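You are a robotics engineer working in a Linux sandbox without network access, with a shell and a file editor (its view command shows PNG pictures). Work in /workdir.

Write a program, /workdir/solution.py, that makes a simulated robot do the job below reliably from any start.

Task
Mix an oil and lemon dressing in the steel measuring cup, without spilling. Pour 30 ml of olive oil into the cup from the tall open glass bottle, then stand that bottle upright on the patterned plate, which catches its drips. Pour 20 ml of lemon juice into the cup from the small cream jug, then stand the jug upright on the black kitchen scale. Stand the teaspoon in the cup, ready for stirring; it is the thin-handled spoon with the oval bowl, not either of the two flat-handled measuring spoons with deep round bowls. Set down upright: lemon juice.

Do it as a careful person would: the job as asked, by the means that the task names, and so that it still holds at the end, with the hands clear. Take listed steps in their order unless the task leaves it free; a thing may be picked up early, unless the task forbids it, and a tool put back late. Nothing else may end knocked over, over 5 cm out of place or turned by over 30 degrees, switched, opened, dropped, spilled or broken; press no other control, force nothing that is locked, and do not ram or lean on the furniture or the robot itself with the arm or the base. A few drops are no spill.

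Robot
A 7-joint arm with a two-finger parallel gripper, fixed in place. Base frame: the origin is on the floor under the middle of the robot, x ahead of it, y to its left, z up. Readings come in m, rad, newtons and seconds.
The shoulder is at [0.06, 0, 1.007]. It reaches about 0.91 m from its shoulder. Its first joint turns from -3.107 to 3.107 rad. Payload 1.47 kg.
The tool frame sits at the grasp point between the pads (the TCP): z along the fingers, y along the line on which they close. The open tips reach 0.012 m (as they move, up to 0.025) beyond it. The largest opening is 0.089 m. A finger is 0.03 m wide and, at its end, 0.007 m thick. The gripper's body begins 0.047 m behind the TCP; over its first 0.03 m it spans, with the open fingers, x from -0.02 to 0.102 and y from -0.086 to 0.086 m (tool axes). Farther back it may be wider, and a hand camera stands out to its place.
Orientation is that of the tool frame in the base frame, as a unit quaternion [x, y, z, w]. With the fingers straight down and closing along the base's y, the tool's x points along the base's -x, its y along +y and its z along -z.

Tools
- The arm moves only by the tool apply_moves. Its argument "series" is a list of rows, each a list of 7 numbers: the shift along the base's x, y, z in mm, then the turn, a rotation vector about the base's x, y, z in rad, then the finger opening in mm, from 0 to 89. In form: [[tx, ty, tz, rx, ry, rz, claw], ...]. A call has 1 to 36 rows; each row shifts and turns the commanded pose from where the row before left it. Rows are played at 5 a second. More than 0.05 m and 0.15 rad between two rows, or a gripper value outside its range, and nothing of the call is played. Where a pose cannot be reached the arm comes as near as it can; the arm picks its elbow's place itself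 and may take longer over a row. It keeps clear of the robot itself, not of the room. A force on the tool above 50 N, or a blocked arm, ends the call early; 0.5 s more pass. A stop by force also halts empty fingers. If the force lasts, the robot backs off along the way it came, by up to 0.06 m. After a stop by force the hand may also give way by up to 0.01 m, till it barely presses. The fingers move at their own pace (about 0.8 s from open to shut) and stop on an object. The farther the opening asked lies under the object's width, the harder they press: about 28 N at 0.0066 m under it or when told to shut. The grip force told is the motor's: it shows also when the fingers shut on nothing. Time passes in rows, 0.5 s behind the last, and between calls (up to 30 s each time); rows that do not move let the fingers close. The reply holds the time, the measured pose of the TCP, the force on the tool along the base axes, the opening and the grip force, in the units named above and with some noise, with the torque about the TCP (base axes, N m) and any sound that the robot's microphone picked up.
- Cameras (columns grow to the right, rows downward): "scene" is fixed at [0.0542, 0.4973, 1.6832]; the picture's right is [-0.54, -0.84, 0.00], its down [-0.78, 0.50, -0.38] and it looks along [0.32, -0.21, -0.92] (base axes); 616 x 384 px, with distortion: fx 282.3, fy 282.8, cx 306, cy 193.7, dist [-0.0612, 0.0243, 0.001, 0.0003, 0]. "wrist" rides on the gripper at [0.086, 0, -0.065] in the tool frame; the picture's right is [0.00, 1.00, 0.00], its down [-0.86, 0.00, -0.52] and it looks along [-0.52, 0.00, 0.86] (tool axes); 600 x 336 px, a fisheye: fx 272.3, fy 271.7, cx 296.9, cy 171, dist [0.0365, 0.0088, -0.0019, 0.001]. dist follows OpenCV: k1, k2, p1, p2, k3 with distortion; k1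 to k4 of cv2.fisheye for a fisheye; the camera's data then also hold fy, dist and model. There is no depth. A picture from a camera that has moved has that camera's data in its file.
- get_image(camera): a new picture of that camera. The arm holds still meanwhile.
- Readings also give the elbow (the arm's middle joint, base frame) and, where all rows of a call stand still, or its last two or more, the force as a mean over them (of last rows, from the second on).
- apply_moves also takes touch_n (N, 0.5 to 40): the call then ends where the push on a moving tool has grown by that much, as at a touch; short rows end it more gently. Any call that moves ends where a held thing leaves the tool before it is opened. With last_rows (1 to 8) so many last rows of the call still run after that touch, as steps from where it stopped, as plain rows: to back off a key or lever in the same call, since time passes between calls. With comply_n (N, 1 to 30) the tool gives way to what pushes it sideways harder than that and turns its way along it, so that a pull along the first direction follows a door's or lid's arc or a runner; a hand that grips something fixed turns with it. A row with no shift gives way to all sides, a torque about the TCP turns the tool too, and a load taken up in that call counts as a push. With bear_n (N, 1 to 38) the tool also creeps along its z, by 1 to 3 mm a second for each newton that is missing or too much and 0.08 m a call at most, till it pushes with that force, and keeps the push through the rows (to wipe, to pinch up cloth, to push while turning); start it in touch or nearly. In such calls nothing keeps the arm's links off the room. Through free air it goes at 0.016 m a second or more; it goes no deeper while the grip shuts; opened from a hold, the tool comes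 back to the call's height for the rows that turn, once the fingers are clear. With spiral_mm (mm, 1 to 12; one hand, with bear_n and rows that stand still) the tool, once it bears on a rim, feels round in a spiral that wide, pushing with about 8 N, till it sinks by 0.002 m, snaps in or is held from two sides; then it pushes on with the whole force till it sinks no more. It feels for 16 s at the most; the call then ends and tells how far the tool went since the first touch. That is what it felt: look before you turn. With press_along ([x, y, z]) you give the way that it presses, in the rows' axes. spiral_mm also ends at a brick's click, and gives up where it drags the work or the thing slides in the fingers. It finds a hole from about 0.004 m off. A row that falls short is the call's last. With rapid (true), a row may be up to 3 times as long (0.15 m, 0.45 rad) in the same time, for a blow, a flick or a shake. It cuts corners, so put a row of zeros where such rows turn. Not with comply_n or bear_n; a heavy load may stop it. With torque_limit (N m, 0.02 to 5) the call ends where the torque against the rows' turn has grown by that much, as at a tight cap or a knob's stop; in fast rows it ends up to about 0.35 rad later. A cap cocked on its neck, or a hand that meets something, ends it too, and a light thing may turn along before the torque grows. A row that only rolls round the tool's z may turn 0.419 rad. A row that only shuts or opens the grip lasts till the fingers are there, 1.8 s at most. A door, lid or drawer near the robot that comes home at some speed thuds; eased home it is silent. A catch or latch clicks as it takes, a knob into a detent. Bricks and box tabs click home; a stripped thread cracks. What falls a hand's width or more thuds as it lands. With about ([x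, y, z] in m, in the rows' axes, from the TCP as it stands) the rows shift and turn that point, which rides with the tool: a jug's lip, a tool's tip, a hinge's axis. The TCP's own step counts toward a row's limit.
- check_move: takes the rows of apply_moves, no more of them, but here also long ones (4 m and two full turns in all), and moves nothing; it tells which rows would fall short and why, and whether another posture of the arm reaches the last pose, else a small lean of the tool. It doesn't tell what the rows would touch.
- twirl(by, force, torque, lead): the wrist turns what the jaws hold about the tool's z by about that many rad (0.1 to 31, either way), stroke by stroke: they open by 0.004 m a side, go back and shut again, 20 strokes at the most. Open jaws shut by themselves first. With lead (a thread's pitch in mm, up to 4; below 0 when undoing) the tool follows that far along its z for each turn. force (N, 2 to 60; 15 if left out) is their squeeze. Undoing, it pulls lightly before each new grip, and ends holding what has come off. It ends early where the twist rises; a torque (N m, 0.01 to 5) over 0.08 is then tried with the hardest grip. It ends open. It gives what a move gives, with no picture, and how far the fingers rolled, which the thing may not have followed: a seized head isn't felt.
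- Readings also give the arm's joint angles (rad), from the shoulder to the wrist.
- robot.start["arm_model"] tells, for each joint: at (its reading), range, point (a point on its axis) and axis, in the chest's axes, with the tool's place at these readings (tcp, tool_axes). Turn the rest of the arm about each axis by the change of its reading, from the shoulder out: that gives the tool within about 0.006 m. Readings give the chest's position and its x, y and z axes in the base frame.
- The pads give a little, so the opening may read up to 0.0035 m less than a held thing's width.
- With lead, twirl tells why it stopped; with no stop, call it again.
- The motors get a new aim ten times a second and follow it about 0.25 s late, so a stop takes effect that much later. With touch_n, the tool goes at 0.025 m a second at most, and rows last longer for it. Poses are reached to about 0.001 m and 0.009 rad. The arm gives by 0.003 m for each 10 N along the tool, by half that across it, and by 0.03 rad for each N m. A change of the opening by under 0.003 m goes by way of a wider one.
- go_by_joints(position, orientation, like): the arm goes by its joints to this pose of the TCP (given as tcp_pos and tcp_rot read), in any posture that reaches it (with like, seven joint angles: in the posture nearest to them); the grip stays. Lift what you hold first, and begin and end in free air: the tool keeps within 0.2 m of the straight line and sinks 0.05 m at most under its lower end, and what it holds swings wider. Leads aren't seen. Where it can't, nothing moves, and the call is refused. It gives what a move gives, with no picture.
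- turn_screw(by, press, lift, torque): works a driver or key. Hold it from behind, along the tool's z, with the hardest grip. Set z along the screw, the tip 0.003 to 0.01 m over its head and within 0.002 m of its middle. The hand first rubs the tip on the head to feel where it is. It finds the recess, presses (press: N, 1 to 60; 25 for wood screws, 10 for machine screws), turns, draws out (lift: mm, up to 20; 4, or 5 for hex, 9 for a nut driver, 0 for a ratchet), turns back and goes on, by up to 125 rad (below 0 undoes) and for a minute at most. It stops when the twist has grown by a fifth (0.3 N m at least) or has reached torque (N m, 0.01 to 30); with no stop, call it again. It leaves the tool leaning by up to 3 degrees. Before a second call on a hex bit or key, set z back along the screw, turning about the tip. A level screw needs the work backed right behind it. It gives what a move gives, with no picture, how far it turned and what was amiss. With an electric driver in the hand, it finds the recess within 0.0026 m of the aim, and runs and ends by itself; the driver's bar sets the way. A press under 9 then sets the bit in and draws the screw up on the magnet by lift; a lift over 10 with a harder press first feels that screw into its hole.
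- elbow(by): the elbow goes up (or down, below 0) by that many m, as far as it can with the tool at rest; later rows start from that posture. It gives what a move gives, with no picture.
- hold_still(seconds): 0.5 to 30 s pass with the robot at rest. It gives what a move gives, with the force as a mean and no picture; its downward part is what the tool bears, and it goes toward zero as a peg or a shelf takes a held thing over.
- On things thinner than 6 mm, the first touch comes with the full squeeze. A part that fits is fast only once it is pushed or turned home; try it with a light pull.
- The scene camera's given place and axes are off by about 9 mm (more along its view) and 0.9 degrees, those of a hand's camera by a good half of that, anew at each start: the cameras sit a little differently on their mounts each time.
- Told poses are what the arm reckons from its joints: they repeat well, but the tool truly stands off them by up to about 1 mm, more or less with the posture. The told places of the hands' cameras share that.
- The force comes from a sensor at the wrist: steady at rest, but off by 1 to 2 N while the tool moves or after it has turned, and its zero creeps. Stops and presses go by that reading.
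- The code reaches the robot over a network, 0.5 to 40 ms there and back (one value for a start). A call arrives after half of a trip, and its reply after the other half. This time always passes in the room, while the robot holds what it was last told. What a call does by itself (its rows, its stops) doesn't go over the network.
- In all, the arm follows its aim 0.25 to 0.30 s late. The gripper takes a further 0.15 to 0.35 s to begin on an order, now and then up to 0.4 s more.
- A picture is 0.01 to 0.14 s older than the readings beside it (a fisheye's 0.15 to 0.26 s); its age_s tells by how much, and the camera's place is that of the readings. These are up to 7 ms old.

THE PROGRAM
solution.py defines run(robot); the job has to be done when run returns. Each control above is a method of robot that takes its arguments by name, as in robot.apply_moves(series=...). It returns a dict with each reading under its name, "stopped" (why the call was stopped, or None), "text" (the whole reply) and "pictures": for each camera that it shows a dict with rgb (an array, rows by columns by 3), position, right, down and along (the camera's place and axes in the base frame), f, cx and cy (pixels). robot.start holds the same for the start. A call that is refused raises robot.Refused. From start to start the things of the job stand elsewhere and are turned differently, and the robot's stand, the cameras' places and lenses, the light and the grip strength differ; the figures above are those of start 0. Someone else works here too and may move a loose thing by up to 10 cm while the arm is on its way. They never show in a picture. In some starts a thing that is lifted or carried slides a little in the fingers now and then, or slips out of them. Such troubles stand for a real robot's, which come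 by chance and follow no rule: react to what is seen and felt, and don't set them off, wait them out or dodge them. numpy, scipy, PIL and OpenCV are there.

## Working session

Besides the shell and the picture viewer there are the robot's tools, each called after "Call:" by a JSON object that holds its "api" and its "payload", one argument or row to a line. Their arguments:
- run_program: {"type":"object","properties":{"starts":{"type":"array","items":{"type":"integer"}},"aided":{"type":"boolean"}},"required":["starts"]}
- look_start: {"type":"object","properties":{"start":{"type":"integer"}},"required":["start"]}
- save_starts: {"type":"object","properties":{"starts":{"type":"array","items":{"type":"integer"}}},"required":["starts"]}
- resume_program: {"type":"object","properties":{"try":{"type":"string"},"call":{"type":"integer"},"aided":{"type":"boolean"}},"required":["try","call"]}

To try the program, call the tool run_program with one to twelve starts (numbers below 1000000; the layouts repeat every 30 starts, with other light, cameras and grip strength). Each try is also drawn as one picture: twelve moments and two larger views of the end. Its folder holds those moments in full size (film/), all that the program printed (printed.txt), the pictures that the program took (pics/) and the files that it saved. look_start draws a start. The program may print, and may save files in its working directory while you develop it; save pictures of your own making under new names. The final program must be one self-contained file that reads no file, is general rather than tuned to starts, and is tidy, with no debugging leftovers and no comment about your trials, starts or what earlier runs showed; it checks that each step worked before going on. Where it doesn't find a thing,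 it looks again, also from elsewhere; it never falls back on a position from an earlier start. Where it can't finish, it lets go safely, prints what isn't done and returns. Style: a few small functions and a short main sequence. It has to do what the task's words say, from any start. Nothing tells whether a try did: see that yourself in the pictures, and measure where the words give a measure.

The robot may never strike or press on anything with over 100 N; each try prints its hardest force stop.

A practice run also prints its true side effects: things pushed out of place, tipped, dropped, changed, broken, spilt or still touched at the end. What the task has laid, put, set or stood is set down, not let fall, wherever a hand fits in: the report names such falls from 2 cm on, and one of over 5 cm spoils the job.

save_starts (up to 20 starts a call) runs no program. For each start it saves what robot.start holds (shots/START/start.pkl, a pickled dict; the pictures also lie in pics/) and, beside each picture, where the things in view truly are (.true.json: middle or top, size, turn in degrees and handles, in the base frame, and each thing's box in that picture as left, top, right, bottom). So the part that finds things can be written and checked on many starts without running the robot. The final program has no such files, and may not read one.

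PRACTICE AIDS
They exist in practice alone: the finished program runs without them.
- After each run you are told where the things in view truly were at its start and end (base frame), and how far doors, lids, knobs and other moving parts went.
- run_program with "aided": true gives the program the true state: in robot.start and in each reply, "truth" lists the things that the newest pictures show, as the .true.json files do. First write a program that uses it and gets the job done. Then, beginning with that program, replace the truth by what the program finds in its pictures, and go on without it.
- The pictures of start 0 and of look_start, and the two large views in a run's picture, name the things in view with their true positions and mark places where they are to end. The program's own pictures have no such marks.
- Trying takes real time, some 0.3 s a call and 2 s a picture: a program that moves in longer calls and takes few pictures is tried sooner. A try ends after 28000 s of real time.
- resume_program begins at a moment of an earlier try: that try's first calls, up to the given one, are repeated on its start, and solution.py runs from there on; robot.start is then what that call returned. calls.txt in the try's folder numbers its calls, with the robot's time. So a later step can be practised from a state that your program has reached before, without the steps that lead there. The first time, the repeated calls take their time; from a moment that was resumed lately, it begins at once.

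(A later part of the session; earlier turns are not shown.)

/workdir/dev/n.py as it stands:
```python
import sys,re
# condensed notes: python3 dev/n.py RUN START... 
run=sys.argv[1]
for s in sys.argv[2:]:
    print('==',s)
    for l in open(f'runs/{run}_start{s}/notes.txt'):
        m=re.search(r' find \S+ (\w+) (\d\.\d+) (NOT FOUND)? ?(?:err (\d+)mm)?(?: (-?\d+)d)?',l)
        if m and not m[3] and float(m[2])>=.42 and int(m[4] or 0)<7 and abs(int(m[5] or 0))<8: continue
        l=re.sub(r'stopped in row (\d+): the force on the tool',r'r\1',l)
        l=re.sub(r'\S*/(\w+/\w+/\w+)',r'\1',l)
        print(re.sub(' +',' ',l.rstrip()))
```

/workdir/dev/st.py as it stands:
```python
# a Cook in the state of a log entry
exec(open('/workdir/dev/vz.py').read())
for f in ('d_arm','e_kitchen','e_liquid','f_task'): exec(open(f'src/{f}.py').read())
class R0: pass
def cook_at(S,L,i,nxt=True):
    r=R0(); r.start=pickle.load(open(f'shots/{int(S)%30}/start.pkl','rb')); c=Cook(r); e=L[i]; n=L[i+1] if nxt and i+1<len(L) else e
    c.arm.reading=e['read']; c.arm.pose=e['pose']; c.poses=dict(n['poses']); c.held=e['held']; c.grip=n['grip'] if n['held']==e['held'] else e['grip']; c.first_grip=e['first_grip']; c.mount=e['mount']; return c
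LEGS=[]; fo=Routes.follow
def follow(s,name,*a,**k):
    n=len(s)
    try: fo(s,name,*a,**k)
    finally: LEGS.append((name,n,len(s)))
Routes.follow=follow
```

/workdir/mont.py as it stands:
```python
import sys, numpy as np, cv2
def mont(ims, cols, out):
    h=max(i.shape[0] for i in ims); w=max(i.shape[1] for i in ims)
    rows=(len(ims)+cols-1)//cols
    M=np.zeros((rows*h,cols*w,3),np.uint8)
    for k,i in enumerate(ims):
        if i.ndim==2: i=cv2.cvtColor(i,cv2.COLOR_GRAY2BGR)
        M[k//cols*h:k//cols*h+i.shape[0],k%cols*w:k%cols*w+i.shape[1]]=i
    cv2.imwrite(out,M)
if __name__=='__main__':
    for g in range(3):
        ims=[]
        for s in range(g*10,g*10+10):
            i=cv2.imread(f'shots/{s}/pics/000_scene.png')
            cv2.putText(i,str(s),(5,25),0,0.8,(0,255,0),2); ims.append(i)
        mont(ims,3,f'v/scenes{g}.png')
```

```bash
cd /workdir && cat src/e_liquid.py src/f_task.py
```

```text
# ---------------------------------------------------------------- the level in the cup, and how much has been poured

FLOOR, TAPER = 0.0265, 0.2206       # the cup's inner radius at its floor, and how that grows with the height
MENISCUS = 0.0027                   # how far above its depth the oil is seen to end on the wall
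HEIGHTS = np.arange(-0.008, 0.034, 0.0001)


def depth(ml):
    return (np.cbrt(FLOOR ** 3 + 3e-6 * TAPER * ml / np.pi) - FLOOR) / TAPER


def read_level(picture, cup):
    """The height on the cup's far wall at which a dark, greenish tint gives way to bright steel, and how much
    more of each colour than of green that tint takes away."""
    angle, height = np.meshgrid(heading(cup - picture.position) + np.linspace(-0.9, 0.9, 60), HEIGHTS)
    radius = FLOOR + TAPER * (height - 0.0015)
    pixel = picture.pixel(cup + np.dstack([radius * np.cos(angle), radius * np.sin(angle), height]))
    wall = np.dstack([picture.sample(picture.colour[..., k], pixel) for k in range(3)])
    tint = ndimage.gaussian_filter1d(wall - np.median(wall[-60:], 0), 4, axis=0)
    edge = max(40, np.cumsum(np.median(tint @ (-1, 2, -1), 1).clip(0, 0.1) - 0.05).argmax())
    step = edge - 12 + np.median(np.gradient(tint.mean(2), axis=0), 1)[edge - 12:edge + 13].argmax()
    loss = -np.median(tint[edge - 40:edge - 15].mean(0), 0)
    return HEIGHTS[[edge, step]].mean(), loss - loss[1]


@dataclass
class Liquid:
    """A liquid, its vessel, and a cloud of guesses at what has been poured.  Tilts are in degrees."""
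    vessel: str
    amount: float       # ml to pour
    before: float       # ml that are in the cup by then
    lip: tuple          # in the vessel's frame
    tall: float         # how far the vessel hangs below its lip
    poised: float       # a tilt at which nothing runs
    onset: float        # about where it begins to run, give or take the doubt
    doubt: float
    steepest: float
    drain: float        # ml that are free to run for each degree beyond the onset
    slowness: float     # seconds in which most of them do
    most: float         # ml in one pour
    absorbs: int        # the colour that it takes away in the cup: 0 for red, 2 for blue
    faint: float        # ml that may not show yet
    jump: float         # how the line on the wall moves as soon as they do
    sticks: float       # ml for which that line may stay where it is

    def __post_init__(self, count=8000):
        self.poured, self.shown = np.zeros((2, count))
        self.zero, self.onsets = np.full(count, MENISCUS), np.full(count, self.onset)
        self.times, self.jumps = self.slowness * RNG.lognormal(0, 0.2, count), self.jump * RNG.normal(1, 0.35, count)
        self.pours, self.plain = 0, -0.025

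    def tipped(self, spot, degrees):
        """The vessel's pose with its lip over the spot, as low as its body allows."""
        height = max(0.02, self.tall * np.cos(degrees * DEG))
        return spot @ shift(0, 0, height) @ turn(Y, degrees * DEG) @ shift(-np.array(self.lip))

    def missing(self):
        return self.amount - self.poured.mean()

    def unsettle(self, part):
        self.onsets = self.onsets + part * self.doubt * RNG.standard_t(4, len(self.onsets))

    def new_view(self):
        """From another place the same level reads a little differently."""
        self.zero = self.zero + RNG.normal(0, 0.001 if self.before else 0.00025, len(self.zero))

    def gain(self, degrees, seconds):
        """What runs out while the vessel goes to a tilt, stays there so long and comes back."""
        return np.maximum(0, (degrees - self.onsets) * self.drain - self.poured) * (1 - np.exp(-(seconds + 0.45) / self.times))

    def choose(self, options, gains):
        """The first option that may give all that is missing, and likely gives some of it."""
        want, (likely, high) = min(self.missing() + 0.1, self.most), np.percentile(gains, [50, 95], axis=1)
        return options[np.argmax(np.r_[((high > want) & (likely > 0.2 * want))[:-1], True])]

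    def stay(self):
        return self.slowness * min(self.missing(), self.most) / 40

    def next_tilt(self):
        degrees = np.arange(self.poised, self.steepest, 0.05)
        return self.choose(degrees, self.gain(degrees[:, None], self.stay()))

    def next_stay(self, degrees):
        seconds = np.linspace(0, 1.7 * self.stay(), 40)
        return self.choose(seconds, self.gain(degrees, seconds[:, None]))

    def add(self, degrees, seconds):
        """Add a pour to the guesses."""
        self.unsettle(0.25)
        count = len(self.poured)
        gain = self.gain(degrees + RNG.normal(0, 0.4 * self.doubt, count), seconds) * RNG.lognormal(0, 0.12, count)
        self.poured = self.poured + gain
        self.shown = np.where(gain > RNG.exponential(self.sticks, count), self.poured, self.shown)
        self.pours += 1

    def compare(self, height, loss):
        """Keep the guesses that agree with a reading of the cup.  An empty cup shows no sharp line."""
        if self.before and not self.pours:
            self.plain = loss[self.absorbs]
        shows = height > 0.005 and loss[self.absorbs] > self.plain + 0.04
        line = self.zero + depth(self.before + self.shown) + self.jumps * (self.poured > 0)
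        weight = (1 + ((line - height) / (0.00055 if shows or self.before else 0.004)) ** 2) ** -2.5
        weight *= 0.01 + (self.poured > 0 if shows else np.exp(-self.poured / self.faint))
        kept = RNG.choice(len(weight), len(weight), p=weight / weight.sum())
        vars(self).update({name: rows[kept] for name, rows in vars(self).items() if isinstance(rows, np.ndarray)})


# ---------------------------------------------------------------- the job

STANDOFF = shift(0, 0, -0.11)
NEAR = dict(bottle=shift(0, 0, -0.055), jug=shift(0, 0, -0.055), spoon=shift(0, 0, -0.03))
OPENINGS = dict(bottle=OPEN, jug=0.086, spoon=0.018)
LEANS = dict(bottle=5 * DEG, jug=20 * DEG, spoon=5 * DEG)   # from so far it rights itself when it is let go
FOOT = 0.029                                                # the radius that either vessel stands on
STANDS = dict(scale=((0.01, 0, 0.018), (0.025, 0.01, 0)), plate=((0, 0, 0.0065), (0.008, 0.008, 0)))    # place and leeway
SPOON_TIP = shift(-0.0233, 0, -0.009)


def round_the_bottle(count):
    """Ways to hold a thing, as poses of the tool in its frame, and what speaks against each."""
    return shift(0, 0, 0.105) @ pointing(np.pi / 2 * RNG.choice([-1, 1], count), uniform(2, 12, count) * DEG), np.zeros(count)


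def through_the_handle(count):
    aside, pitch = uniform(-12, 8, count) * DEG, uniform(8, 26, count) * DEG
    height = 0.059 + 0.048 * np.sin(aside) * np.tan(pitch)      # keeps the finger in the middle of the loop
    return shift(0, 0, height) @ pointing((np.pi / 2 + aside) * RNG.choice([-1, 1], count), pitch), 2 * np.abs(aside) + 1.5 * pitch


def over_the_rim(count):
    aside = uniform(-40, 40, count) * DEG
    return shift(0, 0, 0.07) @ pointing(aside + np.pi * RNG.integers(2, size=count), np.pi / 2), 0.5 * np.abs(aside)


def across_the_spoon(count):
    (along, across), flip = RNG.normal(0, 0.2, (2, count)).clip(-0.4, 0.4), RNG.integers(2, size=count)
    tips = shift(-0.074 + 0.02 * along, 0, 0.0005 + 0.015 * (np.abs(np.sin(along)) + np.abs(np.sin(across))))
    hand = turn(X, across) @ turn(Y, -along) @ pointing(np.pi * flip, np.pi / 2) @ shift(0, 0, -0.025)
    return tips @ hand, 2.5 * np.abs(along) + 10 * np.abs(across) + 0.5 * flip


GRIPS = dict(bottle=round_the_bottle, jug=through_the_handle, spoon=across_the_spoon)


class Cook(Kitchen):
    """The add_ methods each extend routes by a stage of the job; the others do the job."""

    def approaches(self, name, grips, spin=0.0, count=4000):
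        """Routes that begin before a thing, in any posture.  spin: as if it were turned by up to so much."""
        grip, cost = grips(count)
        thing = self.poses[name] @ turn(Z, uniform(-spin, spin, count))
        aside = (SHOULDER - place_of(thing)) * (1, 1, 0) * uniform(0, 0.13 * (name == "spoon"), (count, 1))
        aside[:, 2] = uniform(0, 0.04 * (name == "jug"), count)
        return Routes.anywhere(self.arm.model, shift(aside) @ thing @ grip @ STANDOFF, thing=thing, grip=grip, entry=grip,
                               aside=aside, cost=cost + 3 * norm(aside, axis=1))

    def add_grasp(self, routes, name, lift=0.12):
        others = self.obstacles(name)
        routes.follow("before", [shift(routes.aside) @ routes.thing @ routes.grip @ STANDOFF], self.obstacles())
        goal, close = routes.thing @ routes.grip, dict(least=0.003, opening=OPENINGS[name], touching=self.obstacles())
        routes.follow("grasp", [goal @ NEAR[name], goal], others[name == "spoon":], **close)
        routes.follow("lift", [shift(lift / 4 * Z) @ routes.pose, shift(lift * Z + routes.aside * (1, 1, 0)) @ routes.pose], others[1:], **close)

    def add_turn(self, routes, goal):
        """Turn the jug where it stands, either way round."""
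        count, begin = routes.branch(500), routes.pose @ inv(routes.grip)
        spin = wrapped(heading(goal[:3, 0]) - heading(begin[:, :3, 0]))
        spin -= 2 * np.pi * np.sign(spin) * RNG.integers(2, size=count)
        others = self.obstacles("jug")
        routes.follow("to_rest", [begin @ turn(Z, spin * part) @ routes.grip for part in (0.33, 0.67, 1)], others[1:], BALLS["jug"], least=0.003)
        routes.follow("leave", [goal @ routes.grip, goal @ routes.grip @ STANDOFF], others)

    def add_pour(self, routes, liquid):
        count, name = routes.branch(1500), liquid.vessel
        routes.spot = shift(0, 0, 0.065 + uniform(0, 0.03, count)) @ turn(Z, uniform(-np.pi, np.pi, count))
        routes.cost = routes.cost + 20 * (routes.spot[:, 2, 3] - 0.065)
        routes.spot = shift(place_of(self.poses["cup"])) @ routes.spot
        way = dict(obstacles=self.obstacles(name), load=BALLS[name], opening=WIDTHS[name])
        routes.carry("to_cup", shift(0, 0, 0.06) @ liquid.tipped(routes.spot, 0) @ shift(-0.3 * liquid.tall, 0, 0), **way)
        angles = np.linspace(0, liquid.poised, 4)[1:]
        routes.follow("poise", [shift(0, 0, 0.02) @ liquid.tipped(routes.spot, angle) @ routes.grip for angle in angles], **way)
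        angles = [liquid.onset - 8, liquid.onset, liquid.steepest, liquid.onset, liquid.onset - 8]
        routes.follow("pour", [liquid.tipped(routes.spot, angle) @ routes.grip for angle in angles], **way)
        routes.follow("unpoise", [*routes.poise.swapaxes(0, 1)[::-1], routes.to_cup[:, -1]], **way)

    def add_set_down(self, routes, name, stand):
        """stand: the plate, the scale, or the thing itself for the place where it stood.  A vessel that has
        pivoted in the fingers may be brought down on the far edge of its foot, which keeps the wrist up."""
        count, ahead = routes.branch(1500), turn(Z, heading(routes.grip[:, :3, 2]))
        place, leeway = STANDS.get(stand, ((0, 0, 0), (0, 0, 0)))
        aside = uniform(-1, 1, (count, 3)) * leeway
        place = place_of(self.poses[stand] @ shift(place + aside))
        spin = heading(place - SHOULDER) - heading(ahead[:, :3, 0]) + RNG.normal(0, 1, count) * RNG.choice([0.15, 1.2], count)
        pivot = (routes.grip - routes.entry)[:, 2, 2].clip(0, 0.75 * LEANS[name])
        edge, lean = ahead @ shift(FOOT, 0, 0), pivot * uniform(-0.5, 1.5, count).clip(0, 1)
        routes.rest, routes.cost = shift(place) @ turn(Z, spin), routes.cost + 15 * norm(aside, axis=1) + 5 * lean
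        routes.landing, others = routes.rest @ edge @ turn(Y, lean) @ inv(edge), self.obstacles(name)
        routes.carry("to_rest", shift(0, 0, 0.045) @ routes.landing, others, BALLS[name], opening=WIDTHS[name])
        free = routes.rest @ routes.entry
        routes.follow("leave", [routes.landing @ routes.grip, free, free @ STANDOFF], others[name == "spoon":], least=0.003, opening=OPENINGS[name])

    def add_spoon_in_cup(self, routes):
        count, way = routes.branch(1500), dict(load=BALLS["spoon"], opening=WIDTHS["spoon"])
        floor = shift(place_of(self.poses["cup"])) @ turn(Z, uniform(-np.pi, np.pi, count)) @ shift(0.012, 0, 0.006)
        routes.rest = floor @ turn(Y, 54 * DEG) @ SPOON_TIP
        routes.carry("to_cup", floor @ shift(-0.002, 0, 0.16), self.obstacles(), **way)
        routes.follow("upend", [shift(0, 0, 0.1) @ routes.rest @ routes.grip], self.obstacles(), **way)
        routes.follow("leave", [routes.rest @ routes.grip, routes.rest @ routes.grip @ STANDOFF], self.obstacles(), least=0.002, opening=0.03)

    @staticmethod
    def plan(begin, *stages):
        """The best route through the stages, out of those that begin() makes."""
        for _ in range(3):
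            try:
                routes = begin()
                for stage in stages:
                    stage(routes)
                return routes.best()
            except NoWay:
                pass
        raise NoWay

    def line_up(self, name, aside, stages):
        """Bring the open fingers close to a thing, looking on the way whether it is still there."""
        def from_here():
            routes = self.routes()
            routes.thing, routes.aside = self.poses[name][None], aside
            return routes

        arm = self.arm
        for _ in range(5):
            self.locate(name)
            route = self.plan(from_here, *stages)
            astray = norm(gap(arm.pose, route.before[0, 0])[0])
            arm.go(route.before[0])
            if astray < 0.015:
                arm.opening = OPENINGS[name]
                arm.go(route.grasp[0, :1], 0.06)
                if self.locate(name) < 0.01:
                    return route
                arm.go(route.before[0])
        raise Trouble(f"the {name} does not stay in its place")

    def take(self, name, *later, grips=None, lift=0.12, worst=-np.inf):
        """Pick a thing up in a way that allows the later stages."""
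        arm, stages = self.arm, [lambda routes: self.add_grasp(routes, name, lift), *later]
        route = self.plan(lambda: self.approaches(name, grips or GRIPS[name], np.pi * (name == "bottle")), *stages)
        route.keep(route.score() > worst)
        arm.swing(route.first[0], self.obstacles())
        self.poses[name], self.grip, self.entry = route.thing[0], route.grip[0], route.grip[0]
        route = self.line_up(name, route.aside, stages)
        goal = self.poses[name] @ self.grip
        if name == "spoon":     # the fingertips have to be right on the counter
            arm.go([goal @ shift(0, 0, -0.008)], 0.04)
            arm.glide([goal @ shift(0, 0, 0.004)], 0.006, touch_n=2.5)
            arm.play([shift(0, 0, 0.0005) @ arm.pose])
        else:
            arm.go([goal], 0.025, touch_n=8)
        arm.open_to(0)
        if not self.grips(name):
            raise Trouble(f"the fingers did not close on the {name}")
        self.note_hold(name)
        arm.go(route.lift[0], 0.08)
        self.look()

    def find_again(self, name, radius, *later):
        """Look at a thing past the held one, from a safe height and if need be from several places."""
        def views():
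            return self.viewpoints(name, ring(radius, 30), (28, 80), (0.22, 0.55), 20, 0.085)

        arm = self.arm
        for _ in range(3):
            try:
                way, back = self.plan(views, *later).look[0], []
            except NoWay:
                way = self.plan(views).look[0]
                back = [way[0], arm.pose]
            arm.go(way)
            found = self.find(name, [self.look()])
            if back:
                arm.go(back)
            if found:
                return
        raise Trouble(f"the {name} is not to be seen where it was")

    def turn_jug(self, *later):
        """Turn the jug so that the hand can get at it from the side."""
        goal = self.plan(lambda: self.approaches("jug", through_the_handle, np.pi), lambda routes: self.add_grasp(routes, "jug"), *later).thing[0]
        self.take("jug", lambda routes: self.add_turn(routes, goal), grips=over_the_rim, lift=0.012)
        goal = shift(place_of(self.poses["jug"]) - place_of(goal)) @ goal
        self.arm.go(self.plan(self.routes, lambda routes: self.add_turn(routes, goal)).to_rest[0])
        self.look()
        if not self.let_down(goal[2, 3]):
            raise Trouble("the jug does not stand")

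    def pick_up(self, name, *later):
        """Make sure of a thing and take it.  The jug is turned first if it stands awkwardly."""
        self.confirm(name)
        try:
            self.take(name, *later, worst=-2.2 if name == "jug" else -np.inf)
        except NoWay:
            if name != "jug" or self.held:
                raise
            self.turn_jug(*later)
            self.take(name, *later)

    def pour(self, liquid, stand):
        arm, name = self.arm, liquid.vessel
        stages = lambda routes: self.add_pour(routes, liquid), lambda routes: self.add_set_down(routes, name, stand)
        self.pick_up(name, *stages)
        liquid.unsettle(1)
        for _ in range(4):
            self.need_firm_hold()
            self.find_again("cup", 60, *stages)
            self.need_firm_hold()
            route = self.plan(self.routes, *stages)
            arm.go([*route.to_cup[0], *route.poise[0]])
            try:
                if self.dose(liquid, route.spot[0]):
                    return
            finally:
                arm.go(route.unpoise[0])
        raise Trouble(f"the cup and the {name} do not keep their places")

    def dose(self, liquid, spot):
        """Pour a little at a time and read the level in between.  Tells whether the amount is in; it gives up
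        before that if the cup has moved, or the vessel far in the fingers."""
        arm, poised, grip = self.arm, self.arm.pose, self.grip
        via, view = self.plan(lambda: self.viewpoints("cup", ring(42, 64), (47, 58), (0.11, 0.25), liquid.poised + 4, 0.014)).look[0]
        liquid.new_view()
        while liquid.pours < 20:
            arm.go([via, view])
            reading = self.read_cup()
            arm.go([via, poised])
            if not reading:
                return False
            liquid.compare(*reading)
            if liquid.missing() < 1.2:
                return True
            if norm(gap(grip, self.grip)[0]) > 0.018:
                return False
            self.tip(liquid, shift((place_of(self.poses["cup"]) - place_of(spot)) * (1, 1, 0)) @ spot)
            arm.go([poised])
        raise Trouble(f"too little comes out of the {self.held}")

    def read_cup(self):
        """The level in the cup, if that is still in its place."""
        picture, last = self.look(), self.poses["cup"]
        fits = [CLOSE_UPS["cup"].settle([picture], last, [0.003, 0.003, 0.002, 0, 0, 0.03], rounds=18) for _ in range(3)]
        cup, match = max(fits, key=lambda fit: fit[1])
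        if match < 0.4 or norm(gap(last, cup)[0]) > 0.01:
            return None
        self.poses["cup"] = shift(0, 0, last[2, 3] - cup[2, 3]) @ cup
        return read_level(picture, place_of(cup))

    def tip(self, liquid, spot):
        """One small pour, reckoned by how far the vessel truly leans."""
        arm = self.arm
        for _ in range(3):
            arm.go([liquid.tipped(spot, liquid.next_tilt() - 9) @ self.grip])
            self.look()
            self.need_firm_hold()
            liquid.unsettle(0.7 * np.sqrt(self.slides))
            degrees, self.slides = liquid.next_tilt(), 0
            way = [liquid.tipped(spot, degrees - less) @ self.grip for less in (8, 4, 0)]
            arm.go(way[:-1])
            if not self.has_shifted():
                break
        arm.go(way[-1:], 0.02)
        degrees = np.arccos(self.held_pose()[2, 2]) / DEG
        seconds = 0 if self.has_shifted() else liquid.next_stay(degrees)
        time.sleep(seconds)
        arm.go(way[-2::-1])
        liquid.unsettle(self.has_shifted())
        liquid.add(degrees, seconds)

    def set_down(self, name, stand):
        """Stand a vessel on the plate or the scale, and see from above that it is well on it."""
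        def stage(routes):
            self.add_set_down(routes, name, stand)

        if not self.held:
            self.pick_up(name, stage)
        self.find_again(stand, 85, stage)
        self.put(stand)
        self.confirm(stand)
        if norm(gap(self.poses[stand] @ shift(STANDS[stand][0]), self.poses[name])[0]) > 0.04:
            raise Trouble(f"the {name} is not in the middle of the {stand}")

    def put(self, stand):
        """Put the held thing on a stand, or back where it stood if that is its own name."""
        for _ in range(4):
            route = self.plan(self.routes, lambda routes: self.add_set_down(routes, self.held, stand))
            self.arm.go(route.to_rest[0])
            self.look()
            if self.let_down(route.rest[0, 2, 3]):
                return
        raise Trouble(f"the {self.held} does not stand")

    def let_down(self, level):
        """Lower the held thing until it stands at a level, and let go of it.  Tells whether it came to that."""
        arm, above, touched, leeway = self.arm, self.arm.pose, False, 0
        for _ in range(4):
            pose = self.held_pose()
            lean = norm(pose[:2, 2])
            height = pose[2, 3] - FOOT * lean - level
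            if lean > LEANS[self.held]:
                break
            if touched and height < leeway:
                self.release(shift(*pose[:2, 3], level) @ turn(Z, heading(pose[:3, 0])))
                return True
            touched = arm.glide([shift(0, 0, -height - 0.012) @ arm.pose], 0.012, touch_n=3)
            leeway = 0.012 if pose[2, 3] - self.held_pose()[2, 3] < 0.002 else 0.004        # a jerk can pass for a touch, but hardly twice
            self.look()
        arm.go([above], 0.05)
        return False

    def release(self, rest):
        """Open the fingers, draw them back the way they came and see that the thing stays."""
        arm, name, free = self.arm, self.held, rest @ self.entry
        self.poses[name], self.held = rest, None
        arm.open_to(OPENINGS[name])
        arm.go([free], 0.025)
        arm.go([free @ NEAR[name]], 0.04)
        arm.go([free @ STANDOFF])
        if self.locate(name) > 0.03:
            raise Trouble(f"the {name} did not stay where it was put")

    def stand_spoon(self):
        arm = self.arm
        self.pick_up("spoon", self.add_spoon_in_cup)
        self.find_again("cup", 60, self.add_spoon_in_cup)
        route = self.plan(self.routes, self.add_spoon_in_cup)
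        arm.go([*route.to_cup[0], *route.upend[0]], 0.18)
        arm.go([shift(0, 0, 0.03) @ route.leave[0, 0]], 0.06)
        arm.glide([route.leave[0, 0]], 0.02, touch_n=3)
        self.look()
        self.held = None
        arm.open_to(0.03)
        arm.go([arm.pose @ STANDOFF], 0.08)
        arm.open_to(OPEN)
        if not any(self.spoon_in_cup() for _ in range(3)):
            raise Trouble("the spoon is not to be seen in the cup")

    def spoon_in_cup(self, count=20000):
        """Look whether a handle leans on the rim."""
        picture = self.look_over("cup")
        tips = turn(Z, uniform(-np.pi, np.pi, count)) @ shift(uniform((0, -0.012, 0.002), (0.028, 0.012, 0.012), (count, 3)))
        if not self.find("cup", [picture]):
            return False
        poses = shift(place_of(self.poses["cup"])) @ tips @ turn(Y, uniform(38, 58, count) * DEG) @ SPOON_TIP
        return CLOSE_UPS["spoon"].pick([picture], poses, 0.001, [0.001, 0.001, 0.001, 0, 0.01, 0.01])[1] > 0.4

    def let_go(self):
        """Put back what the hand holds, and draw back from it."""
        arm = self.arm
        if self.held and self.grips(self.held):
            self.put(self.held)
        self.held = None
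        if arm.model.clearance(arm.joints()[None], self.obstacles())[0] < 0.01:
            arm.open_to(max(arm.opening, min(OPEN, arm.width() * 1.5 + 0.01)))
            arm.glide([arm.pose @ STANDOFF], 0.05)
        arm.open_to(OPEN)

    def attempt(self, step, *arguments):
        """Do a step.  Whenever it goes wrong, let go, look over everything anew and begin it again."""
        for tries in range(6):
            try:
                if tries or not self.poses:
                    self.let_go()
                    self.survey()
                step(*arguments)
                return True
            except Trouble as trouble:
                print(f"Trouble: {trouble}.")
        return False

    def finish(self):
        """Leave the hand empty and clear, if need be by lowering what it holds where it is."""
        for _ in range(2):
            try:
                return self.let_go()
            except Trouble:
                if self.held:
                    self.arm.glide([shift(0, 0, COUNTER - self.arm.pose[2, 3]) @ self.arm.pose], 0.025, touch_n=4)
                    self.arm.open_to(OPENINGS[self.held])
                    self.arm.glide([self.arm.pose @ STANDOFF], 0.05)
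                    self.held = None


def run(robot):
    cook = Cook(robot)
    oil = Liquid("bottle", amount=30, before=0, lip=(0.015, 0, 0.268), tall=0.27, poised=62, onset=83.85, doubt=0.25, steepest=89,
                 drain=25, slowness=3.5, most=18, absorbs=0, faint=2, jump=0, sticks=0)
    juice = Liquid("jug", amount=20, before=30, lip=(0.033, 0, 0.1), tall=0.085, poised=45, onset=66.8, doubt=0.9, steepest=82,
                   drain=3.25, slowness=0.9, most=10, absorbs=2, faint=0.7, jump=-0.0009, sticks=3.5)
    steps = [("pour the oil", cook.pour, oil, "plate"),
             ("stand the bottle on the plate", cook.set_down, "bottle", "plate"),
             ("pour the lemon juice", cook.pour, juice, "scale"),
             ("stand the jug on the scale", cook.set_down, "jug", "scale"),
             ("stand the teaspoon in the cup", cook.stand_spoon)]
    while steps and cook.attempt(*steps[0][1:]):
        steps.pop(0)
    cook.finish()
    print(f"Poured about {oil.poured.mean():.0f} ml of oil and {juice.poured.mean():.0f} ml of lemon juice.")
    if steps:
        print("Not done: " + "; ".join(step[0] for step in steps) + ".")
```

```bash
cd /workdir && python3 dev/n.py 019 26 | tail -60; cat dev/log.py; tail -60 runs/019_start26/calls.txt | cut -c1-220
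```

```text
== 26
 14 86 find pour/find_again cup 0.40 err 1mm 4d
 15 98 hold bottle 0.72 firm dz 4 [ 0.9 0. -0. ] w 62.7
 15 101 level bottle h 3.30 tint -0.04 -> 0.0+-0.0 onset 83.85+-0.35 tau 3.6
 17 116 pour 84.61 1.92s h 7.00 tint 0.05 -> 10.9+-1.0 onset 83.72+-0.17 tau 3.6
 19 132 pour 85.43 1.92s h 14.30 tint 0.06 -> 29.1+-1.2 onset 83.63+-0.20 tau 3.4
 21 154 stop put/let_down/glide r22 [ 0.2 0.2 -4.9]
 22 154 hold bottle 0.66 firm dz 3 [ 0.3 -0. -0. ] w 62.0
 22 154 release bottle lean 0.7 height 0.4
 26 185 TROUBLE take/line_up/plan
 30 224 stop turn_jug/let_down/glide r9 [ 0. -0.2 -2.4]
 31 224 release jug lean 0.2 height -0.3
 37 272 hold jug 0.66 firm dz 6 [ 0.8 -5.2 -2.4] w 70.8
 38 282 hold jug 0.73 firm dz 8 [ 5.4 -6.7 -2.2] w 70.0
 38 286 level jug h 13.80 tint 0.03 -> 0.0+-0.0 onset 68.20+-1.22 tau 0.5
 40 300 pour 70.50 0.18s h 12.20 tint 0.21 -> 1.1+-1.1 onset 69.99+-0.50 tau 0.5
 42 314 pour 74.82 0.18s h 17.20 tint 0.21 -> 13.3+-1.4 onset 69.68+-0.59 tau 0.5
 44 324 hold jug 0.71 firm dz 8 [ 8.1 -6.7 -2.1] w 70.0
 44 327 pour 76.04 0.12s h 17.90 tint 0.23 -> 16.5+-1.5 onset 70.44+-0.60 tau 0.5
 46 342 pour 75.60 0.07s h 18.40 tint 0.22 -> 17.1+-1.4 onset 70.65+-0.87 tau 0.5
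 47 344 hold jug 0.57 firm dz 9 [14.1 -8.4 -4.3] w 69.3
 48 356 pour 75.97 0.06s h 18.10 tint 0.22 -> 16.9+-1.3 onset 71.55+-1.08 tau 0.5
 50 371 pour 77.19 0.07s h 18.10 tint 0.21 -> 16.8+-1.3 onset 72.59+-1.08 tau 0.5
 52 385 pour 78.22 0.07s h 17.40 tint 0.27 -> 16.6+-1.4 onset 73.80+-1.16 tau 0.5
 54 396 hold jug 0.67 firm dz 8 [18. -8.5 -5.6] w 69.3
 54 399 pour 79.25 0.07s h 21.80 tint 0.15 -> 24.7+-3.2 onset 71.14+-1.26 tau 0.5
 55 406 hold jug 0.55 firm dz 8 [21. -9.4 -6.6] w 68.9
 56 419 stop put/let_down/glide r23 [ 0.3 -0.5 0. ]
 57 419 release jug lean 6.6 height 0.1
 62 454 stop pick_up/take/glide r10 [-0.3 -0.2 0.6]
 64 470 stop stand_spoon/go/glide stopped in row 6: the held thing left th [-1.6 -2.8 0.9]
 64 470 TROUBLE stand_spoon/go the arm stopped: stopped in row 6: the held thing left the tool; the commanded pose is now the measured one
 73 491 find survey/identify spoon 0.28 NOT FOUND err 275mm 5d
 74 524 find tand_spoon/pick_up/confirm spoon 0.24 NOT FOUND err 275mm 5d
 75 528 find tand_spoon/pick_up/confirm spoon 0.25 NOT FOUND err 275mm 5d
 75 528 TROUBLE stand_spoon/pick_up/confirm the spoon is not where it seemed to be
 84 546 find survey/identify spoon 0.36 err 682mm -146d
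 85 578 find tand_spoon/pick_up/confirm spoon 0.35 NOT FOUND err 682mm -146d
 86 581 find tand_spoon/pick_up/confirm spoon 0.38 NOT FOUND err 682mm -146d
 86 581 TROUBLE stand_spoon/pick_up/confirm the spoon is not where it seemed to be
 95 602 find survey/identify spoon 0.41 err 91mm 135d
 96 636 TROUBLE pick_up/take/plan
105 658 find survey/identify spoon 0.38 err 4mm -2d
106 693 TROUBLE pick_up/take/plan
115 715 find survey/identify spoon 0.37 err 141mm 133d
116 756 TROUBLE pick_up/take/plan


import pickle, traceback
np.set_printoptions(precision=4, suppress=True, linewidth=170)
def truth_poses(truth):
    T={x['name']:x for x in truth}; out={}
    for key,n,off,add in (('bottle','olive oil bottle',0,0),('cup','steel measuring cup',0.015,0),('jug','lemon juice jug',-0.019,np.pi),('plate','salad plate',0,0),('scale','kitchen scale pan',0,np.pi/2),('spoon','teaspoon',0.0477,0),('salt','salt dish',0,0)):
        if n in T:
            t=T[n]; c=t.get('centre',t.get('top')); z=t['foot_top_z'][0] if 'foot_top_z' in t and key!='scale' else COUNTER
            out[key]=shift(c[0],c[1],z)@turn(Z,t['yaw']*DEG)@shift(off,0,0)@turn(Z,add)@shift(-0.0177*(key=='scale'),0,0)
    if 'kitchen scale' in T and 'scale' not in out:
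        t=T['kitchen scale']; out['scale']=shift(*t['centre'][:2],COUNTER)@turn(Z,t['yaw']*DEG+np.pi/2)
    return out
LOG=[]; NOTES=[]; TRUE={}; C=[]
def where(k=2): return '/'.join(f.name for f in traceback.extract_stack()[:-k] if f.filename==traceback.extract_stack()[-1].filename and f.name not in('run','run0','<lambda>','<module>','attempt','look','<genexpr>','wrapper'))
def note(*a): NOTES.append('%3d %5.0f '%(len(LOG)-1,C[0].arm.reading['clock'])+' '.join(('%.2f'%x if isinstance(x,float) else str(x)) for x in a))
def wrap(cls,name,after):
    f=getattr(cls,name)
    def wrapper(s,*a,**k):
        r=f(s,*a,**k)
        try: after(s,r,*a,**k)
        except Exception: NOTES.append(traceback.format_exc()[-200:])
        return r
    setattr(cls,name,wrapper)
def on_shoot(a,p):
    c=C[0]; r=a.reading; new=truth_poses(r.get('truth') or [])
    for n,P in new.items():
        if n in TRUE and n!=c.held and TRUE[n] is not None and norm(place_of(P)-place_of(TRUE[n]))>0.004: note('TRUTH moved',n,(1000*(place_of(P)-place_of(TRUE[n]))).round())
    TRUE.update(new)
    if c.held: TRUE[c.held]=None
    LOG.append(dict({k:v for k,v in p.items() if k!='rgb'},cam='wrist',tag=where(3),truth=r.get('truth'),true={k:v for k,v in TRUE.items() if v is not None},poses=dict(c.poses),held=c.held,grip=c.grip,first_grip=c.first_grip,hand=c.hand(),pose=a.pose,mount=c.mount,read={k:v for k,v in r.items() if k not in('pictures','truth','arm_model')}))
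wrap(Arm,'shoot',on_shoot)
M=[0,0]
wrap(Shape,'search',lambda s,r,*a:M.__setitem__(0,r[1]))
def on_pick(s,r,*a):
    M[1]=r[1]
    if s is CLOSE_UPS['spoon']: note('spoon in cup',float(r[1]))
wrap(Shape,'pick',on_pick)
def on_find(c,r,name,*a):
    e=''
    if TRUE.get(name) is not None and name in c.poses: st,rv=gap(TRUE[name],c.poses[name]); e='err %.0fmm'%(1000*norm(st[:2]))+(' %.0fd'%(rv[2]/DEG) if name in('jug','cup','spoon') else '')
    note('find',where(3)[-26:],name,float(M[0]),'' if r else 'NOT FOUND',e)
wrap(Kitchen,'find',on_find)
G=[None]
def on_hold(c,r,p):
    if c.grip is not G[0] and c.grip is not c.first_grip or not c.firm or M[1]<.42: note('hold',c.held,float(M[1]),'firm' if c.firm else 'LOOSE','dz %.0f'%(1000*(c.grip[2,3]-c.first_grip[2,3])),(gap(c.first_grip,c.grip)[1]/DEG).round(1),'w %.1f'%(1000*c.arm.width()))
    G[0]=c.grip
wrap(Kitchen,'check_hold',on_hold)
wrap(Liquid,'add',lambda l,r,*pour:setattr(l,'last',pour))
def on_compare(l,r,h,loss):
    pour=getattr(l,'last',None); l.last=None
    note('pour %.2f %.2fs'%pour if pour else 'level '+l.vessel,'h',float(h*1000),'tint',float(loss[l.absorbs]),'-> %.1f+-%.1f onset %.2f+-%.2f tau %.1f'%(l.poured.mean(),l.poured.std(),l.onsets.mean(),l.onsets.std(),l.times.mean())); LOG[-1].update(pour=pour,level=(h,loss),est=l.poured.mean(),cup=C[0].poses['cup'])
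wrap(Liquid,'compare',on_compare)
rel0=Cook.release
def release(c,rest):
    P=c.held_pose(); lean=norm(P[:2,2]); note('release',c.held,'lean %.1f height %.1f'%(lean/DEG,1000*(P[2,3]-FOOT*lean-rest[2,3]))); rel0(c,rest)
Cook.release=release
wrap(Arm,'play',lambda a,r,*x,**k:r and note('stop',where(3)[-30:],r[:40],np.round(a.reading['ft_force'],1)))
wrap(Cook,'__init__',lambda c,r,robot:(C.append(c),TRUE.update(truth_poses(robot.start.get('truth') or []))))
T0=Trouble.__init__
def tinit(s,*a):
    T0(s,*a); w=where(2)
    if not w.endswith('keep'): note('TROUBLE',w[-50:],*a)
Trouble.__init__=tinit
def display(c):
    place=c.poses['scale']@shift(-0.085,0,0); c.poses['display']=place; FOOTPRINTS['display']=[]; model=c.arm.model; n=3000; here=np.tile(c.arm.joints(),(n,1))
    try:
        poses=place@pointing(uniform(-.9,.9,n),uniform(50,85,n)*DEG)@turn(Z,uniform(0,np.pi,n))@shift(0,0,-uniform(.2,.32,n))@inv(CAMERA); q,err=model.reach(here,poses,20,1e-3)
        r=Routes(model,q,cost=norm(q-here,axis=1)); r.keep((err<1e-3)&(model.freedom(q)>.15)&(model.clearance(q,c.obstacles())>.04)); c.arm.swing(r.best().q[0],c.obstacles()); c.look()
    except Trouble: note('no display view')
    del c.poses['display']
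run0=run
def run(robot):
    try: run0(robot)
    except Exception: print(traceback.format_exc()[-600:])
    finally: pickle.dump(LOG,open('log.pkl','wb')); open('notes.txt','w').write('\n'.join(NOTES)+'\n')
294 598.7 s get_image
295 599.9 s go_by_joints
296 600.3 s get_image
297 601.5 s go_by_joints
298 602.0 s get_image
299 633.3 s go_by_joints
300 635.6 s go_by_joints
301 636.0 s get_image
302 640.6 s apply_moves
303 642.2 s go_by_joints
304 643.5 s go_by_joints
305 644.0 s get_image
306 645.8 s go_by_joints
307 646.2 s get_image
308 647.4 s go_by_joints
309 647.8 s get_image
310 648.9 s go_by_joints
311 649.3 s get_image
312 650.4 s go_by_joints
313 650.8 s get_image
314 652.0 s go_by_joints
315 652.4 s get_image
316 654.3 s go_by_joints
317 654.7 s get_image
318 656.6 s go_by_joints
319 657.0 s get_image
320 658.1 s go_by_joints
321 658.5 s get_image
322 690.5 s go_by_joints
323 692.7 s go_by_joints
324 693.1 s get_image
325 698.0 s apply_moves
326 700.1 s go_by_joints
327 701.5 s go_by_joints
328 701.9 s get_image
329 703.8 s go_by_joints
330 704.2 s get_image
331 705.5 s go_by_joints
332 705.9 s get_image
333 707.0 s go_by_joints
334 707.4 s get_image
335 708.5 s go_by_joints
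336 708.9 s get_image
337 710.0 s go_by_joints
338 710.4 s get_image
339 712.4 s go_by_joints
340 712.8 s get_image
341 713.9 s go_by_joints
342 714.3 s get_image
343 715.4 s go_by_joints
344 715.8 s get_image
345 747.1 s go_by_joints
346 748.4 s go_by_joints
347 750.5 s go_by_joints
348 751.8 s go_by_joints
349 753.3 s go_by_joints
350 754.7 s go_by_joints
351 756.1 s go_by_joints
352 756.5 s get_image
353 760.1 s apply_moves
```

```bash
cd /workdir && cat dev/fake.py; cat dev/t_find.py; cat dev/ix.py; cat dev/n.py
```

```text
# kinematic stand-in for the robot with stubbed perception: python3 /tmp/f.py START...
import json,sys,pickle,traceback
np.set_printoptions(precision=3, suppress=True, linewidth=170)
class Fake:
    class Refused(Exception): pass
    def __init__(s,S):
        s.start=pickle.load(open(f'shots/{S}/start.pkl','rb')); s.m=ArmModel(s.start); s.q=np.array([s.start['joint angles']]); s.pose=s.m.forward(s.q)[0][0]; s.t=0; s.w=0.089; s.calls=0; s.pics=0
        s.true={**pickle.load(open('dev/found_0.pkl','rb')),**pickle.load(open('dev/found_1.pkl','rb'))}[int(S)%30]; s.V=dict(bottle=0,jug=0); s.N=dict(bottle=0,jug=0); s.flow=dict(bottle=(RNG.normal(83.85,.2),3.5,25),jug=(RNG.normal(68.3,.7),.4,3.3))
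    def read(s,stopped=None):
        s.calls+=1; P=s.m.forward(s.q)[0][0]
        return {'tcp_pos':place_of(P),'tcp_rot':Rotation.from_matrix(P[:3,:3]).as_quat(),'joint angles':s.q[0],'gripper_width':s.w,'gripper_force':28,'stopped':stopped,'clock':round(s.t,1),'text':'','ft_force':[0,0,0]}
    def apply_moves(s,series,touch_n=None):
        assert 1<=len(series)<=36; c=s.cook; stop=None
        for r in series:
            r=np.array(r); assert norm(r[:3])<=50 and norm(r[3:6])<=0.15,r
            s.pose=moved(s.pose,r[:3]/1000,r[3:6]); s.q,e=s.m.reach(s.q,s.pose[None],3); s.t+=0.2
            if touch_n==3 and c.held and traceback.extract_stack()[-4].name=='let_down' and (s.pose@inv(c.grip))[2,3]-FOOT*norm((s.pose@inv(c.grip))[:2,2])<s.restz: stop='touch'; break
        s.w=r[6]/1000
        if s.w==0: s.w=WIDTHS[c.held or min(WIDTHS,key=lambda n:norm((place_of(c.poses[n])-place_of(s.pose@inv(c.grip)))))]
        s.t+=0.5
        return s.read(stop)
    def go_by_joints(s,position,orientation,like):
        s.t+=0.5+np.abs(s.q-like).max()/0.7; s.q=np.array([like]); s.pose=s.m.forward(s.q)[0][0]; return s.read()
    def sleep(s,t):
        s.t+=t; c=s.cook; n=c.held
        if traceback.extract_stack()[-2].name!='tip': return
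        tilt=np.arccos((s.pose@inv(c.grip))[2,2])/DEG; on,tau,dr=s.flow[n]
        s.V[n]+=max(0,(tilt-on-RNG.normal(0,2.5/dr if n=='bottle' else .5))*dr-s.V[n])*(1-np.exp(-(t+.45)/tau)); s.N[n]+=1
    def get_image(s,camera): s.pics+=1; return {'pictures':{camera:None}}
Base=Cook; import os; SLIDE=float(os.environ.get('SLIDE',0))
class Cook(Base):
    def __init__(s,r): super().__init__(r); r.cook=s; s.r=r; s.mount=np.eye(4); global R; R=r
    def look(s):
        s.arm.shoot()
        if s.from_the_side() and uniform()<SLIDE:
            jug=s.held=='jug'; m=shift(0,0,s.grip[2,3]); g=s.grip
            if not jug or g[2,3]<.067: g=shift(0,0,.004)@turn(Y,-.03*jug)@g
            g=m@turn(X,uniform(-.02,.07)*(1+jug)*np.sign(g[1,2]))@inv(m)@g
            if abs(gap(s.entry,g)[1][0])<(.4 if jug else .22): s.grip=g; s.slides+=1
            s.firm=s.grip[2,3]-s.entry[2,3]<.035
    def release(s,rest):
        P=s.held_pose(); piv=(s.grip-s.entry)[2,2]/DEG
        if piv>3: print('    release',s.held,'pivot %.0f lean %.0f'%(piv,norm(P[:2,2])/DEG))
        super().release(rest)
    def note_hold(s,name): s.held,s.firm,s.slides,s.span=name,True,0,s.arm.width()
    def identify(s,v,f):
        if not s.poses: s.poses=dict(s.r.true)
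        else: print('   RESURVEY')
    def find(s,name,pictures,o=None): s.poses[name]=shift(*RNG.normal(0,.0015,2),0)@s.poses[name]; return True
    def let_down(s,level): s.r.restz=level; return super().let_down(level)
    def turn_jug(s,*a): print('   TURN'); super().turn_jug(*a)
def read_level(p,c):
    o,j=R.V['bottle'],R.V['jug']; return depth(o+j)+.00222-.001*(j>.3)+RNG.normal(0,.0002),(.1*(o>2),0,.15*(j>.3))
CLOSE_UPS['cup'].settle=lambda p,c,*a,**k:(c,.7); CLOSE_UPS['spoon'].pick=lambda *a:(None,.7)
if __name__=='__main__':
    pl=Base.plan; LEGS=[]; fo=Routes.follow
    def follow(s,name,*a,**k): LEGS.append((name,len(s))); fo(s,name,*a,**k)
    Routes.follow=follow
    def plan(*a,**k):
        t=time.time(); who='/'.join(f.name for f in traceback.extract_stack()[-3:-1])
        try: r=pl(*a,**k)
        except Trouble: print('   PLAN FAIL',who,LEGS[-4:]); raise
        finally: T[who]=T.get(who,0)+time.time()-t
        if hasattr(r,'entry') and r.score()[0]<-1.5: print('   ',who,'free %.2f cost %.2f'%(r.freedom[0],r.cost[0]))
        if 'dose' in who: ray=place_of(R.cook.poses['cup'])+.01*Z-place_of(r.goal[0]@CAMERA); VW.append('%.0f/%.0f'%(norm(ray)*1000,np.arcsin(-ray[2]/norm(ray))/DEG))
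        return r
    Cook.plan=staticmethod(plan); _p=print
    def print(*a):
        if str(a[0]).startswith('Trouble'): _p('/'.join(f.name for f in traceback.extract_tb(sys.exc_info()[2])),end=' ')
        if not str(a[0]).startswith('Poured'): _p(*a)
    for S in sys.argv[1:]:
        f=Fake(S); time.sleep=f.sleep; t=time.time(); T={}; VW=[]; run(f); print('END',S,'robot %.0f s, %d calls, %d pics, cpu %.0f'%(f.t,f.calls,f.pics,time.time()-t),'%.1f %.1f'%tuple(f.V.values()),*f.N.values(),*VW); sys.stdout.flush()
    print({k:round(v,1) for k,v in T.items()})
# redo the single-picture finds of a run: python3 dev/t_find.py 'code' RUN names S...
exec(open('/workdir/dev/st.py').read()); import re
exec(sys.argv[1]); R={}
se=Shape.search; M=[0]
def search(s,*a): r=se(s,*a); M[0]=r[1]; return r
Shape.search=search
for S in sys.argv[4:]:
    L=load(f'{sys.argv[2]}_start{S}'); bad=False
    for l in open(f'runs/{sys.argv[2]}_start{S}/notes.txt'):
        if 'TRUTH moved jug' in l or 'did not stay' in l or 'jug is not to be' in l: bad=True
        m=re.match(r' *(\d+) +\d+ find (\S+) (\w+) (\d\.\d+)',l)
        if not m or 'identify' in m[2] or m[3] not in sys.argv[3] or bad and m[3]=='jug': continue
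        i,n=int(m[1]),m[3]; e=L[i]; T=e['true'].get(n)
        if T is None: continue
        c=cook_at(S,L,i,False); ok=c.find(n,[pic(e)],*([c.poses[n]] if 'confirm' in m[2] else []))
        st,rv=gap(T,c.poses[n]); ray=(place_of(T)-pic(e).position)*(1,1,0); far=norm(ray); err=norm(st[:2])*1000; ang=abs(rv[2])/DEG*(n in('jug','cup','spoon'))
        kind=n+' '+('/'.join(m[2].split('/')[-2:]) if 'locate' in m[2] else m[2].split('/')[-1])+(' near' if far<.14 and 'line_up' in m[2] else '')
        R.setdefault(kind,[]).append((M[0],float(m[4]),err,ang,st@ray/far*1000))
        if not ok or err>6 or ang>6: print('  ',S,i,kind,'%.2f (was %s)'%(M[0],m[4]),'' if ok else 'NOT FOUND','err %.0f along %.0f ang %.0f'%(err,st@ray/far*1000,ang))
        e.pop('rgb')
for k,r in sorted(R.items()):
    r=np.array(r); print('%-28s n %2d match %.2f..%.2f (was %.2f..%.2f) err med %.1f max %.1f ang %.1f along %.1f+-%.1f'%(k,len(r),r[:,0].min(),r[:,0].max(),r[:,1].min(),r[:,1].max(),np.median(r[:,2]),r[:,2].max(),r[:,3].max(),r[:,4].mean(),r[:,4].std()))
# pictures by index with the believed outlines: python3 dev/ix.py cols scale RUN_startS:i,j,k ...
exec(open('/workdir/dev/vz.py').read())
c,k=int(sys.argv[1]),float(sys.argv[2]); ims=[]
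for a in sys.argv[3:]:
    d,ii=a.split(':'); L=load(d.replace('_','_start'))
    for i in map(int,ii.split(',')):
        e=L[i]; p=pic(e,balls=False); items=[]
        if e['held'] in CLOSE_UPS:
            g=L[i+1]['grip'] if i+1<len(L) and L[i+1]['held']==e['held'] else e['grip']
            if e['held']!='spoon': items=[(Shape.__new__(Shape),None,None)][:0]+[(CLOSE_UPS[e['held']],p.tool@inv(g),(0,255,0))]
        im=overlay(p,items,k,1.2); cv2.putText(im,'%s %d %s'%(d,i,e['tag'][-22:]),(5,14),0,0.45,(0,255,255),1); ims.append(im)
while len(ims)%c: ims.append(ims[0]*0)
cv2.imwrite('v/s.png',np.vstack([np.hstack(ims[i:i+c]) for i in range(0,len(ims),c)]))
import sys,re
# condensed notes: python3 dev/n.py RUN START... 
run=sys.argv[1]
for s in sys.argv[2:]:
    print('==',s)
    for l in open(f'runs/{run}_start{s}/notes.txt'):
        m=re.search(r' find \S+ (\w+) (\d\.\d+) (NOT FOUND)? ?(?:err (\d+)mm)?(?: (-?\d+)d)?',l)
        if m and not m[3] and float(m[2])>=.42 and int(m[4] or 0)<7 and abs(int(m[5] or 0))<8: continue
        l=re.sub(r'stopped in row (\d+): the force on the tool',r'r\1',l)
        l=re.sub(r'\S*/(\w+/\w+/\w+)',r'\1',l)
        print(re.sub(' +',' ',l.rstrip()))
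```

```bash
cd /workdir && cat dev/st.py dev/vz.py; python3 dev/ix.py 3 1 019_26:61,62,63,64,96,106; sed -n 235,262p runs/019_start26/calls.txt | cut -c1-200; ls runs/019_start26 runs/019_start26/film
```

```text
# a Cook in the state of a log entry
exec(open('/workdir/dev/vz.py').read())
for f in ('d_arm','e_kitchen','e_liquid','f_task'): exec(open(f'src/{f}.py').read())
class R0: pass
def cook_at(S,L,i,nxt=True):
    r=R0(); r.start=pickle.load(open(f'shots/{int(S)%30}/start.pkl','rb')); c=Cook(r); e=L[i]; n=L[i+1] if nxt and i+1<len(L) else e
    c.arm.reading=e['read']; c.arm.pose=e['pose']; c.poses=dict(n['poses']); c.held=e['held']; c.grip=n['grip'] if n['held']==e['held'] else e['grip']; c.first_grip=e['first_grip']; c.mount=e['mount']; return c
LEGS=[]; fo=Routes.follow
def follow(s,name,*a,**k):
    n=len(s)
    try: fo(s,name,*a,**k)
    finally: LEGS.append((name,n,len(s)))
Routes.follow=follow
import sys,pickle,json,glob,time; sys.path[:0]=['.','dev']
for f in ('a_geom','b_see','b_things','c_plan'):
    try: exec(open(f'src/{f}.py').read())
    except FileNotFoundError: pass
from mont import mont
np.set_printoptions(precision=4,suppress=True,linewidth=170)
def tool_of(r): return shift(r['tcp_pos'])@turn(Rotation.from_quat(r['tcp_rot']).as_rotvec())
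def overlay(p,items,k=1,gain=1.0,centre=None,half=70):
    im=np.clip(p.data['rgb'][...,::-1]*gain,0,255).astype('u1'); o=0
    if centre is not None:
        c=p.pixel(np.array(centre)); u,v=int(np.clip(c.real,-100,700)),int(np.clip(c.imag,-100,480)); im=cv2.copyMakeBorder(im,300,300,300,300,0)[v-half+300:v+half+300,u-half+300:u+half+300]; o=(u-half)+1j*(v-half)
    im=cv2.resize(im,None,fx=k,fy=k,interpolation=cv2.INTER_CUBIC)
    for sh,pose,col in items:
        P,D,ok=sh.edges(pose[None],p.position,1)
        for z in (p.pixel(P[ok>0])-o+0.5+0.5j)*k-0.5-0.5j:
            if abs(z)<1e4: cv2.circle(im,(int(round(z.real)),int(round(z.imag))),1 if k>1.5 else 0,col,-1)
    return im
def truth_poses(truth):
    T={x['name']:x for x in truth}; out={}
    for key,n,off,add in (('bottle','olive oil bottle',0,0),('cup','steel measuring cup',0.015,0),('jug','lemon juice jug',-0.019,np.pi),('plate','salad plate',0,0),('scale','kitchen scale pan',0,np.pi/2),('spoon','teaspoon',0.0477,0),('salt','salt dish',0,0),('big','big measuring spoon',0,0),('small','small measuring spoon',0,0)):
        if n in T:
            t=T[n]; c=t.get('centre',t.get('top')); z=t['foot_top_z'][0] if 'foot_top_z' in t and key!='scale' else COUNTER
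            out[key]=shift(c[0],c[1],z)@turn(Z,t['yaw']*DEG)@shift(off,0,0)@turn(Z,add)@shift(-0.0177*(key=='scale'),0,0)
    if 'kitchen scale' in T and 'scale' not in out:
        t=T['kitchen scale']; out['scale']=shift(*t['centre'][:2],COUNTER)@turn(Z,t['yaw']*DEG+np.pi/2)
    return out
def layout(S):
    W={}
    for c in ('scene','wrist'):
        t=json.load(open(f'shots/{S}/pics/000_{c}.true.json')); W.update(truth_poses(t if isinstance(t,list) else t['things']))
    return W
def load(d):
    """log entries of a run with their pictures"""
    L=pickle.load(open(f'runs/{d}/log.pkl','rb')); files=sorted(glob.glob(f'runs/{d}/pics/*.png'),key=lambda f:int(f.split('/')[-1].split('_')[0])); files=[f for f in files if '/000_' not in f]
    assert len(files)==len(L),(len(files),len(L))
    for e,f in zip(L,files): e['file']=f
    return L
def rgb(e):
    if 'rgb' not in e: e['rgb']=cv2.imread(e['file'])[...,::-1].copy()
    return e
def pic(e,mount=None,balls=True):
    rgb(e)
    return Picture(e,mount if mount is not None else e['mount'] if e['mount'] is not None else np.eye(4),carried_balls(e['pose'],e['hand']) if balls else ())

CAMERA = shift(0.0864, 0, -0.0642) @ turn(Y, -31.1 * DEG) @ turn(Z, np.pi / 2)
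def remount(L):
    """redo the finger calibration of a log"""
    V=[rgb(e) for e in L[:9] if e['tag']=='survey' and e['cam']=='wrist']
    return mounting([Picture(e) for e in V])
def vec(P): return np.r_[place_of(P)*1000,Rotation.from_matrix(P[:3,:3]).as_rotvec()/DEG]
235 477.9 s get_image
236 479.8 s go_by_joints
237 480.2 s get_image
238 481.3 s go_by_joints
239 481.7 s get_image
240 482.9 s go_by_joints
241 483.3 s get_image
242 484.4 s go_by_joints
243 484.8 s get_image
244 486.1 s go_by_joints
245 486.5 s get_image
246 488.4 s go_by_joints
247 488.8 s get_image
248 489.9 s go_by_joints
249 490.3 s get_image
250 491.4 s go_by_joints
251 491.8 s get_image
252 523.9 s go_by_joints
253 524.4 s get_image
254 527.7 s go_by_joints
255 528.1 s get_image
256 530.5 s apply_moves
257 531.7 s go_by_joints
258 532.1 s get_image
259 533.4 s go_by_joints
260 533.8 s get_image
261 535.7 s go_by_joints
262 536.1 s get_image
runs/019_start26:
calls.txt
film
film.png
log.pkl
notes.txt
pics
printed.txt
solution.py

runs/019_start26/film:
00_0s.png
01_52s.png
02_80s.png
03_103s.png
04_135s.png
05_178s.png
06_238s.png
07_303s.png
08_376s.png
09_442s.png
10_578s.png
11_760s.png
```

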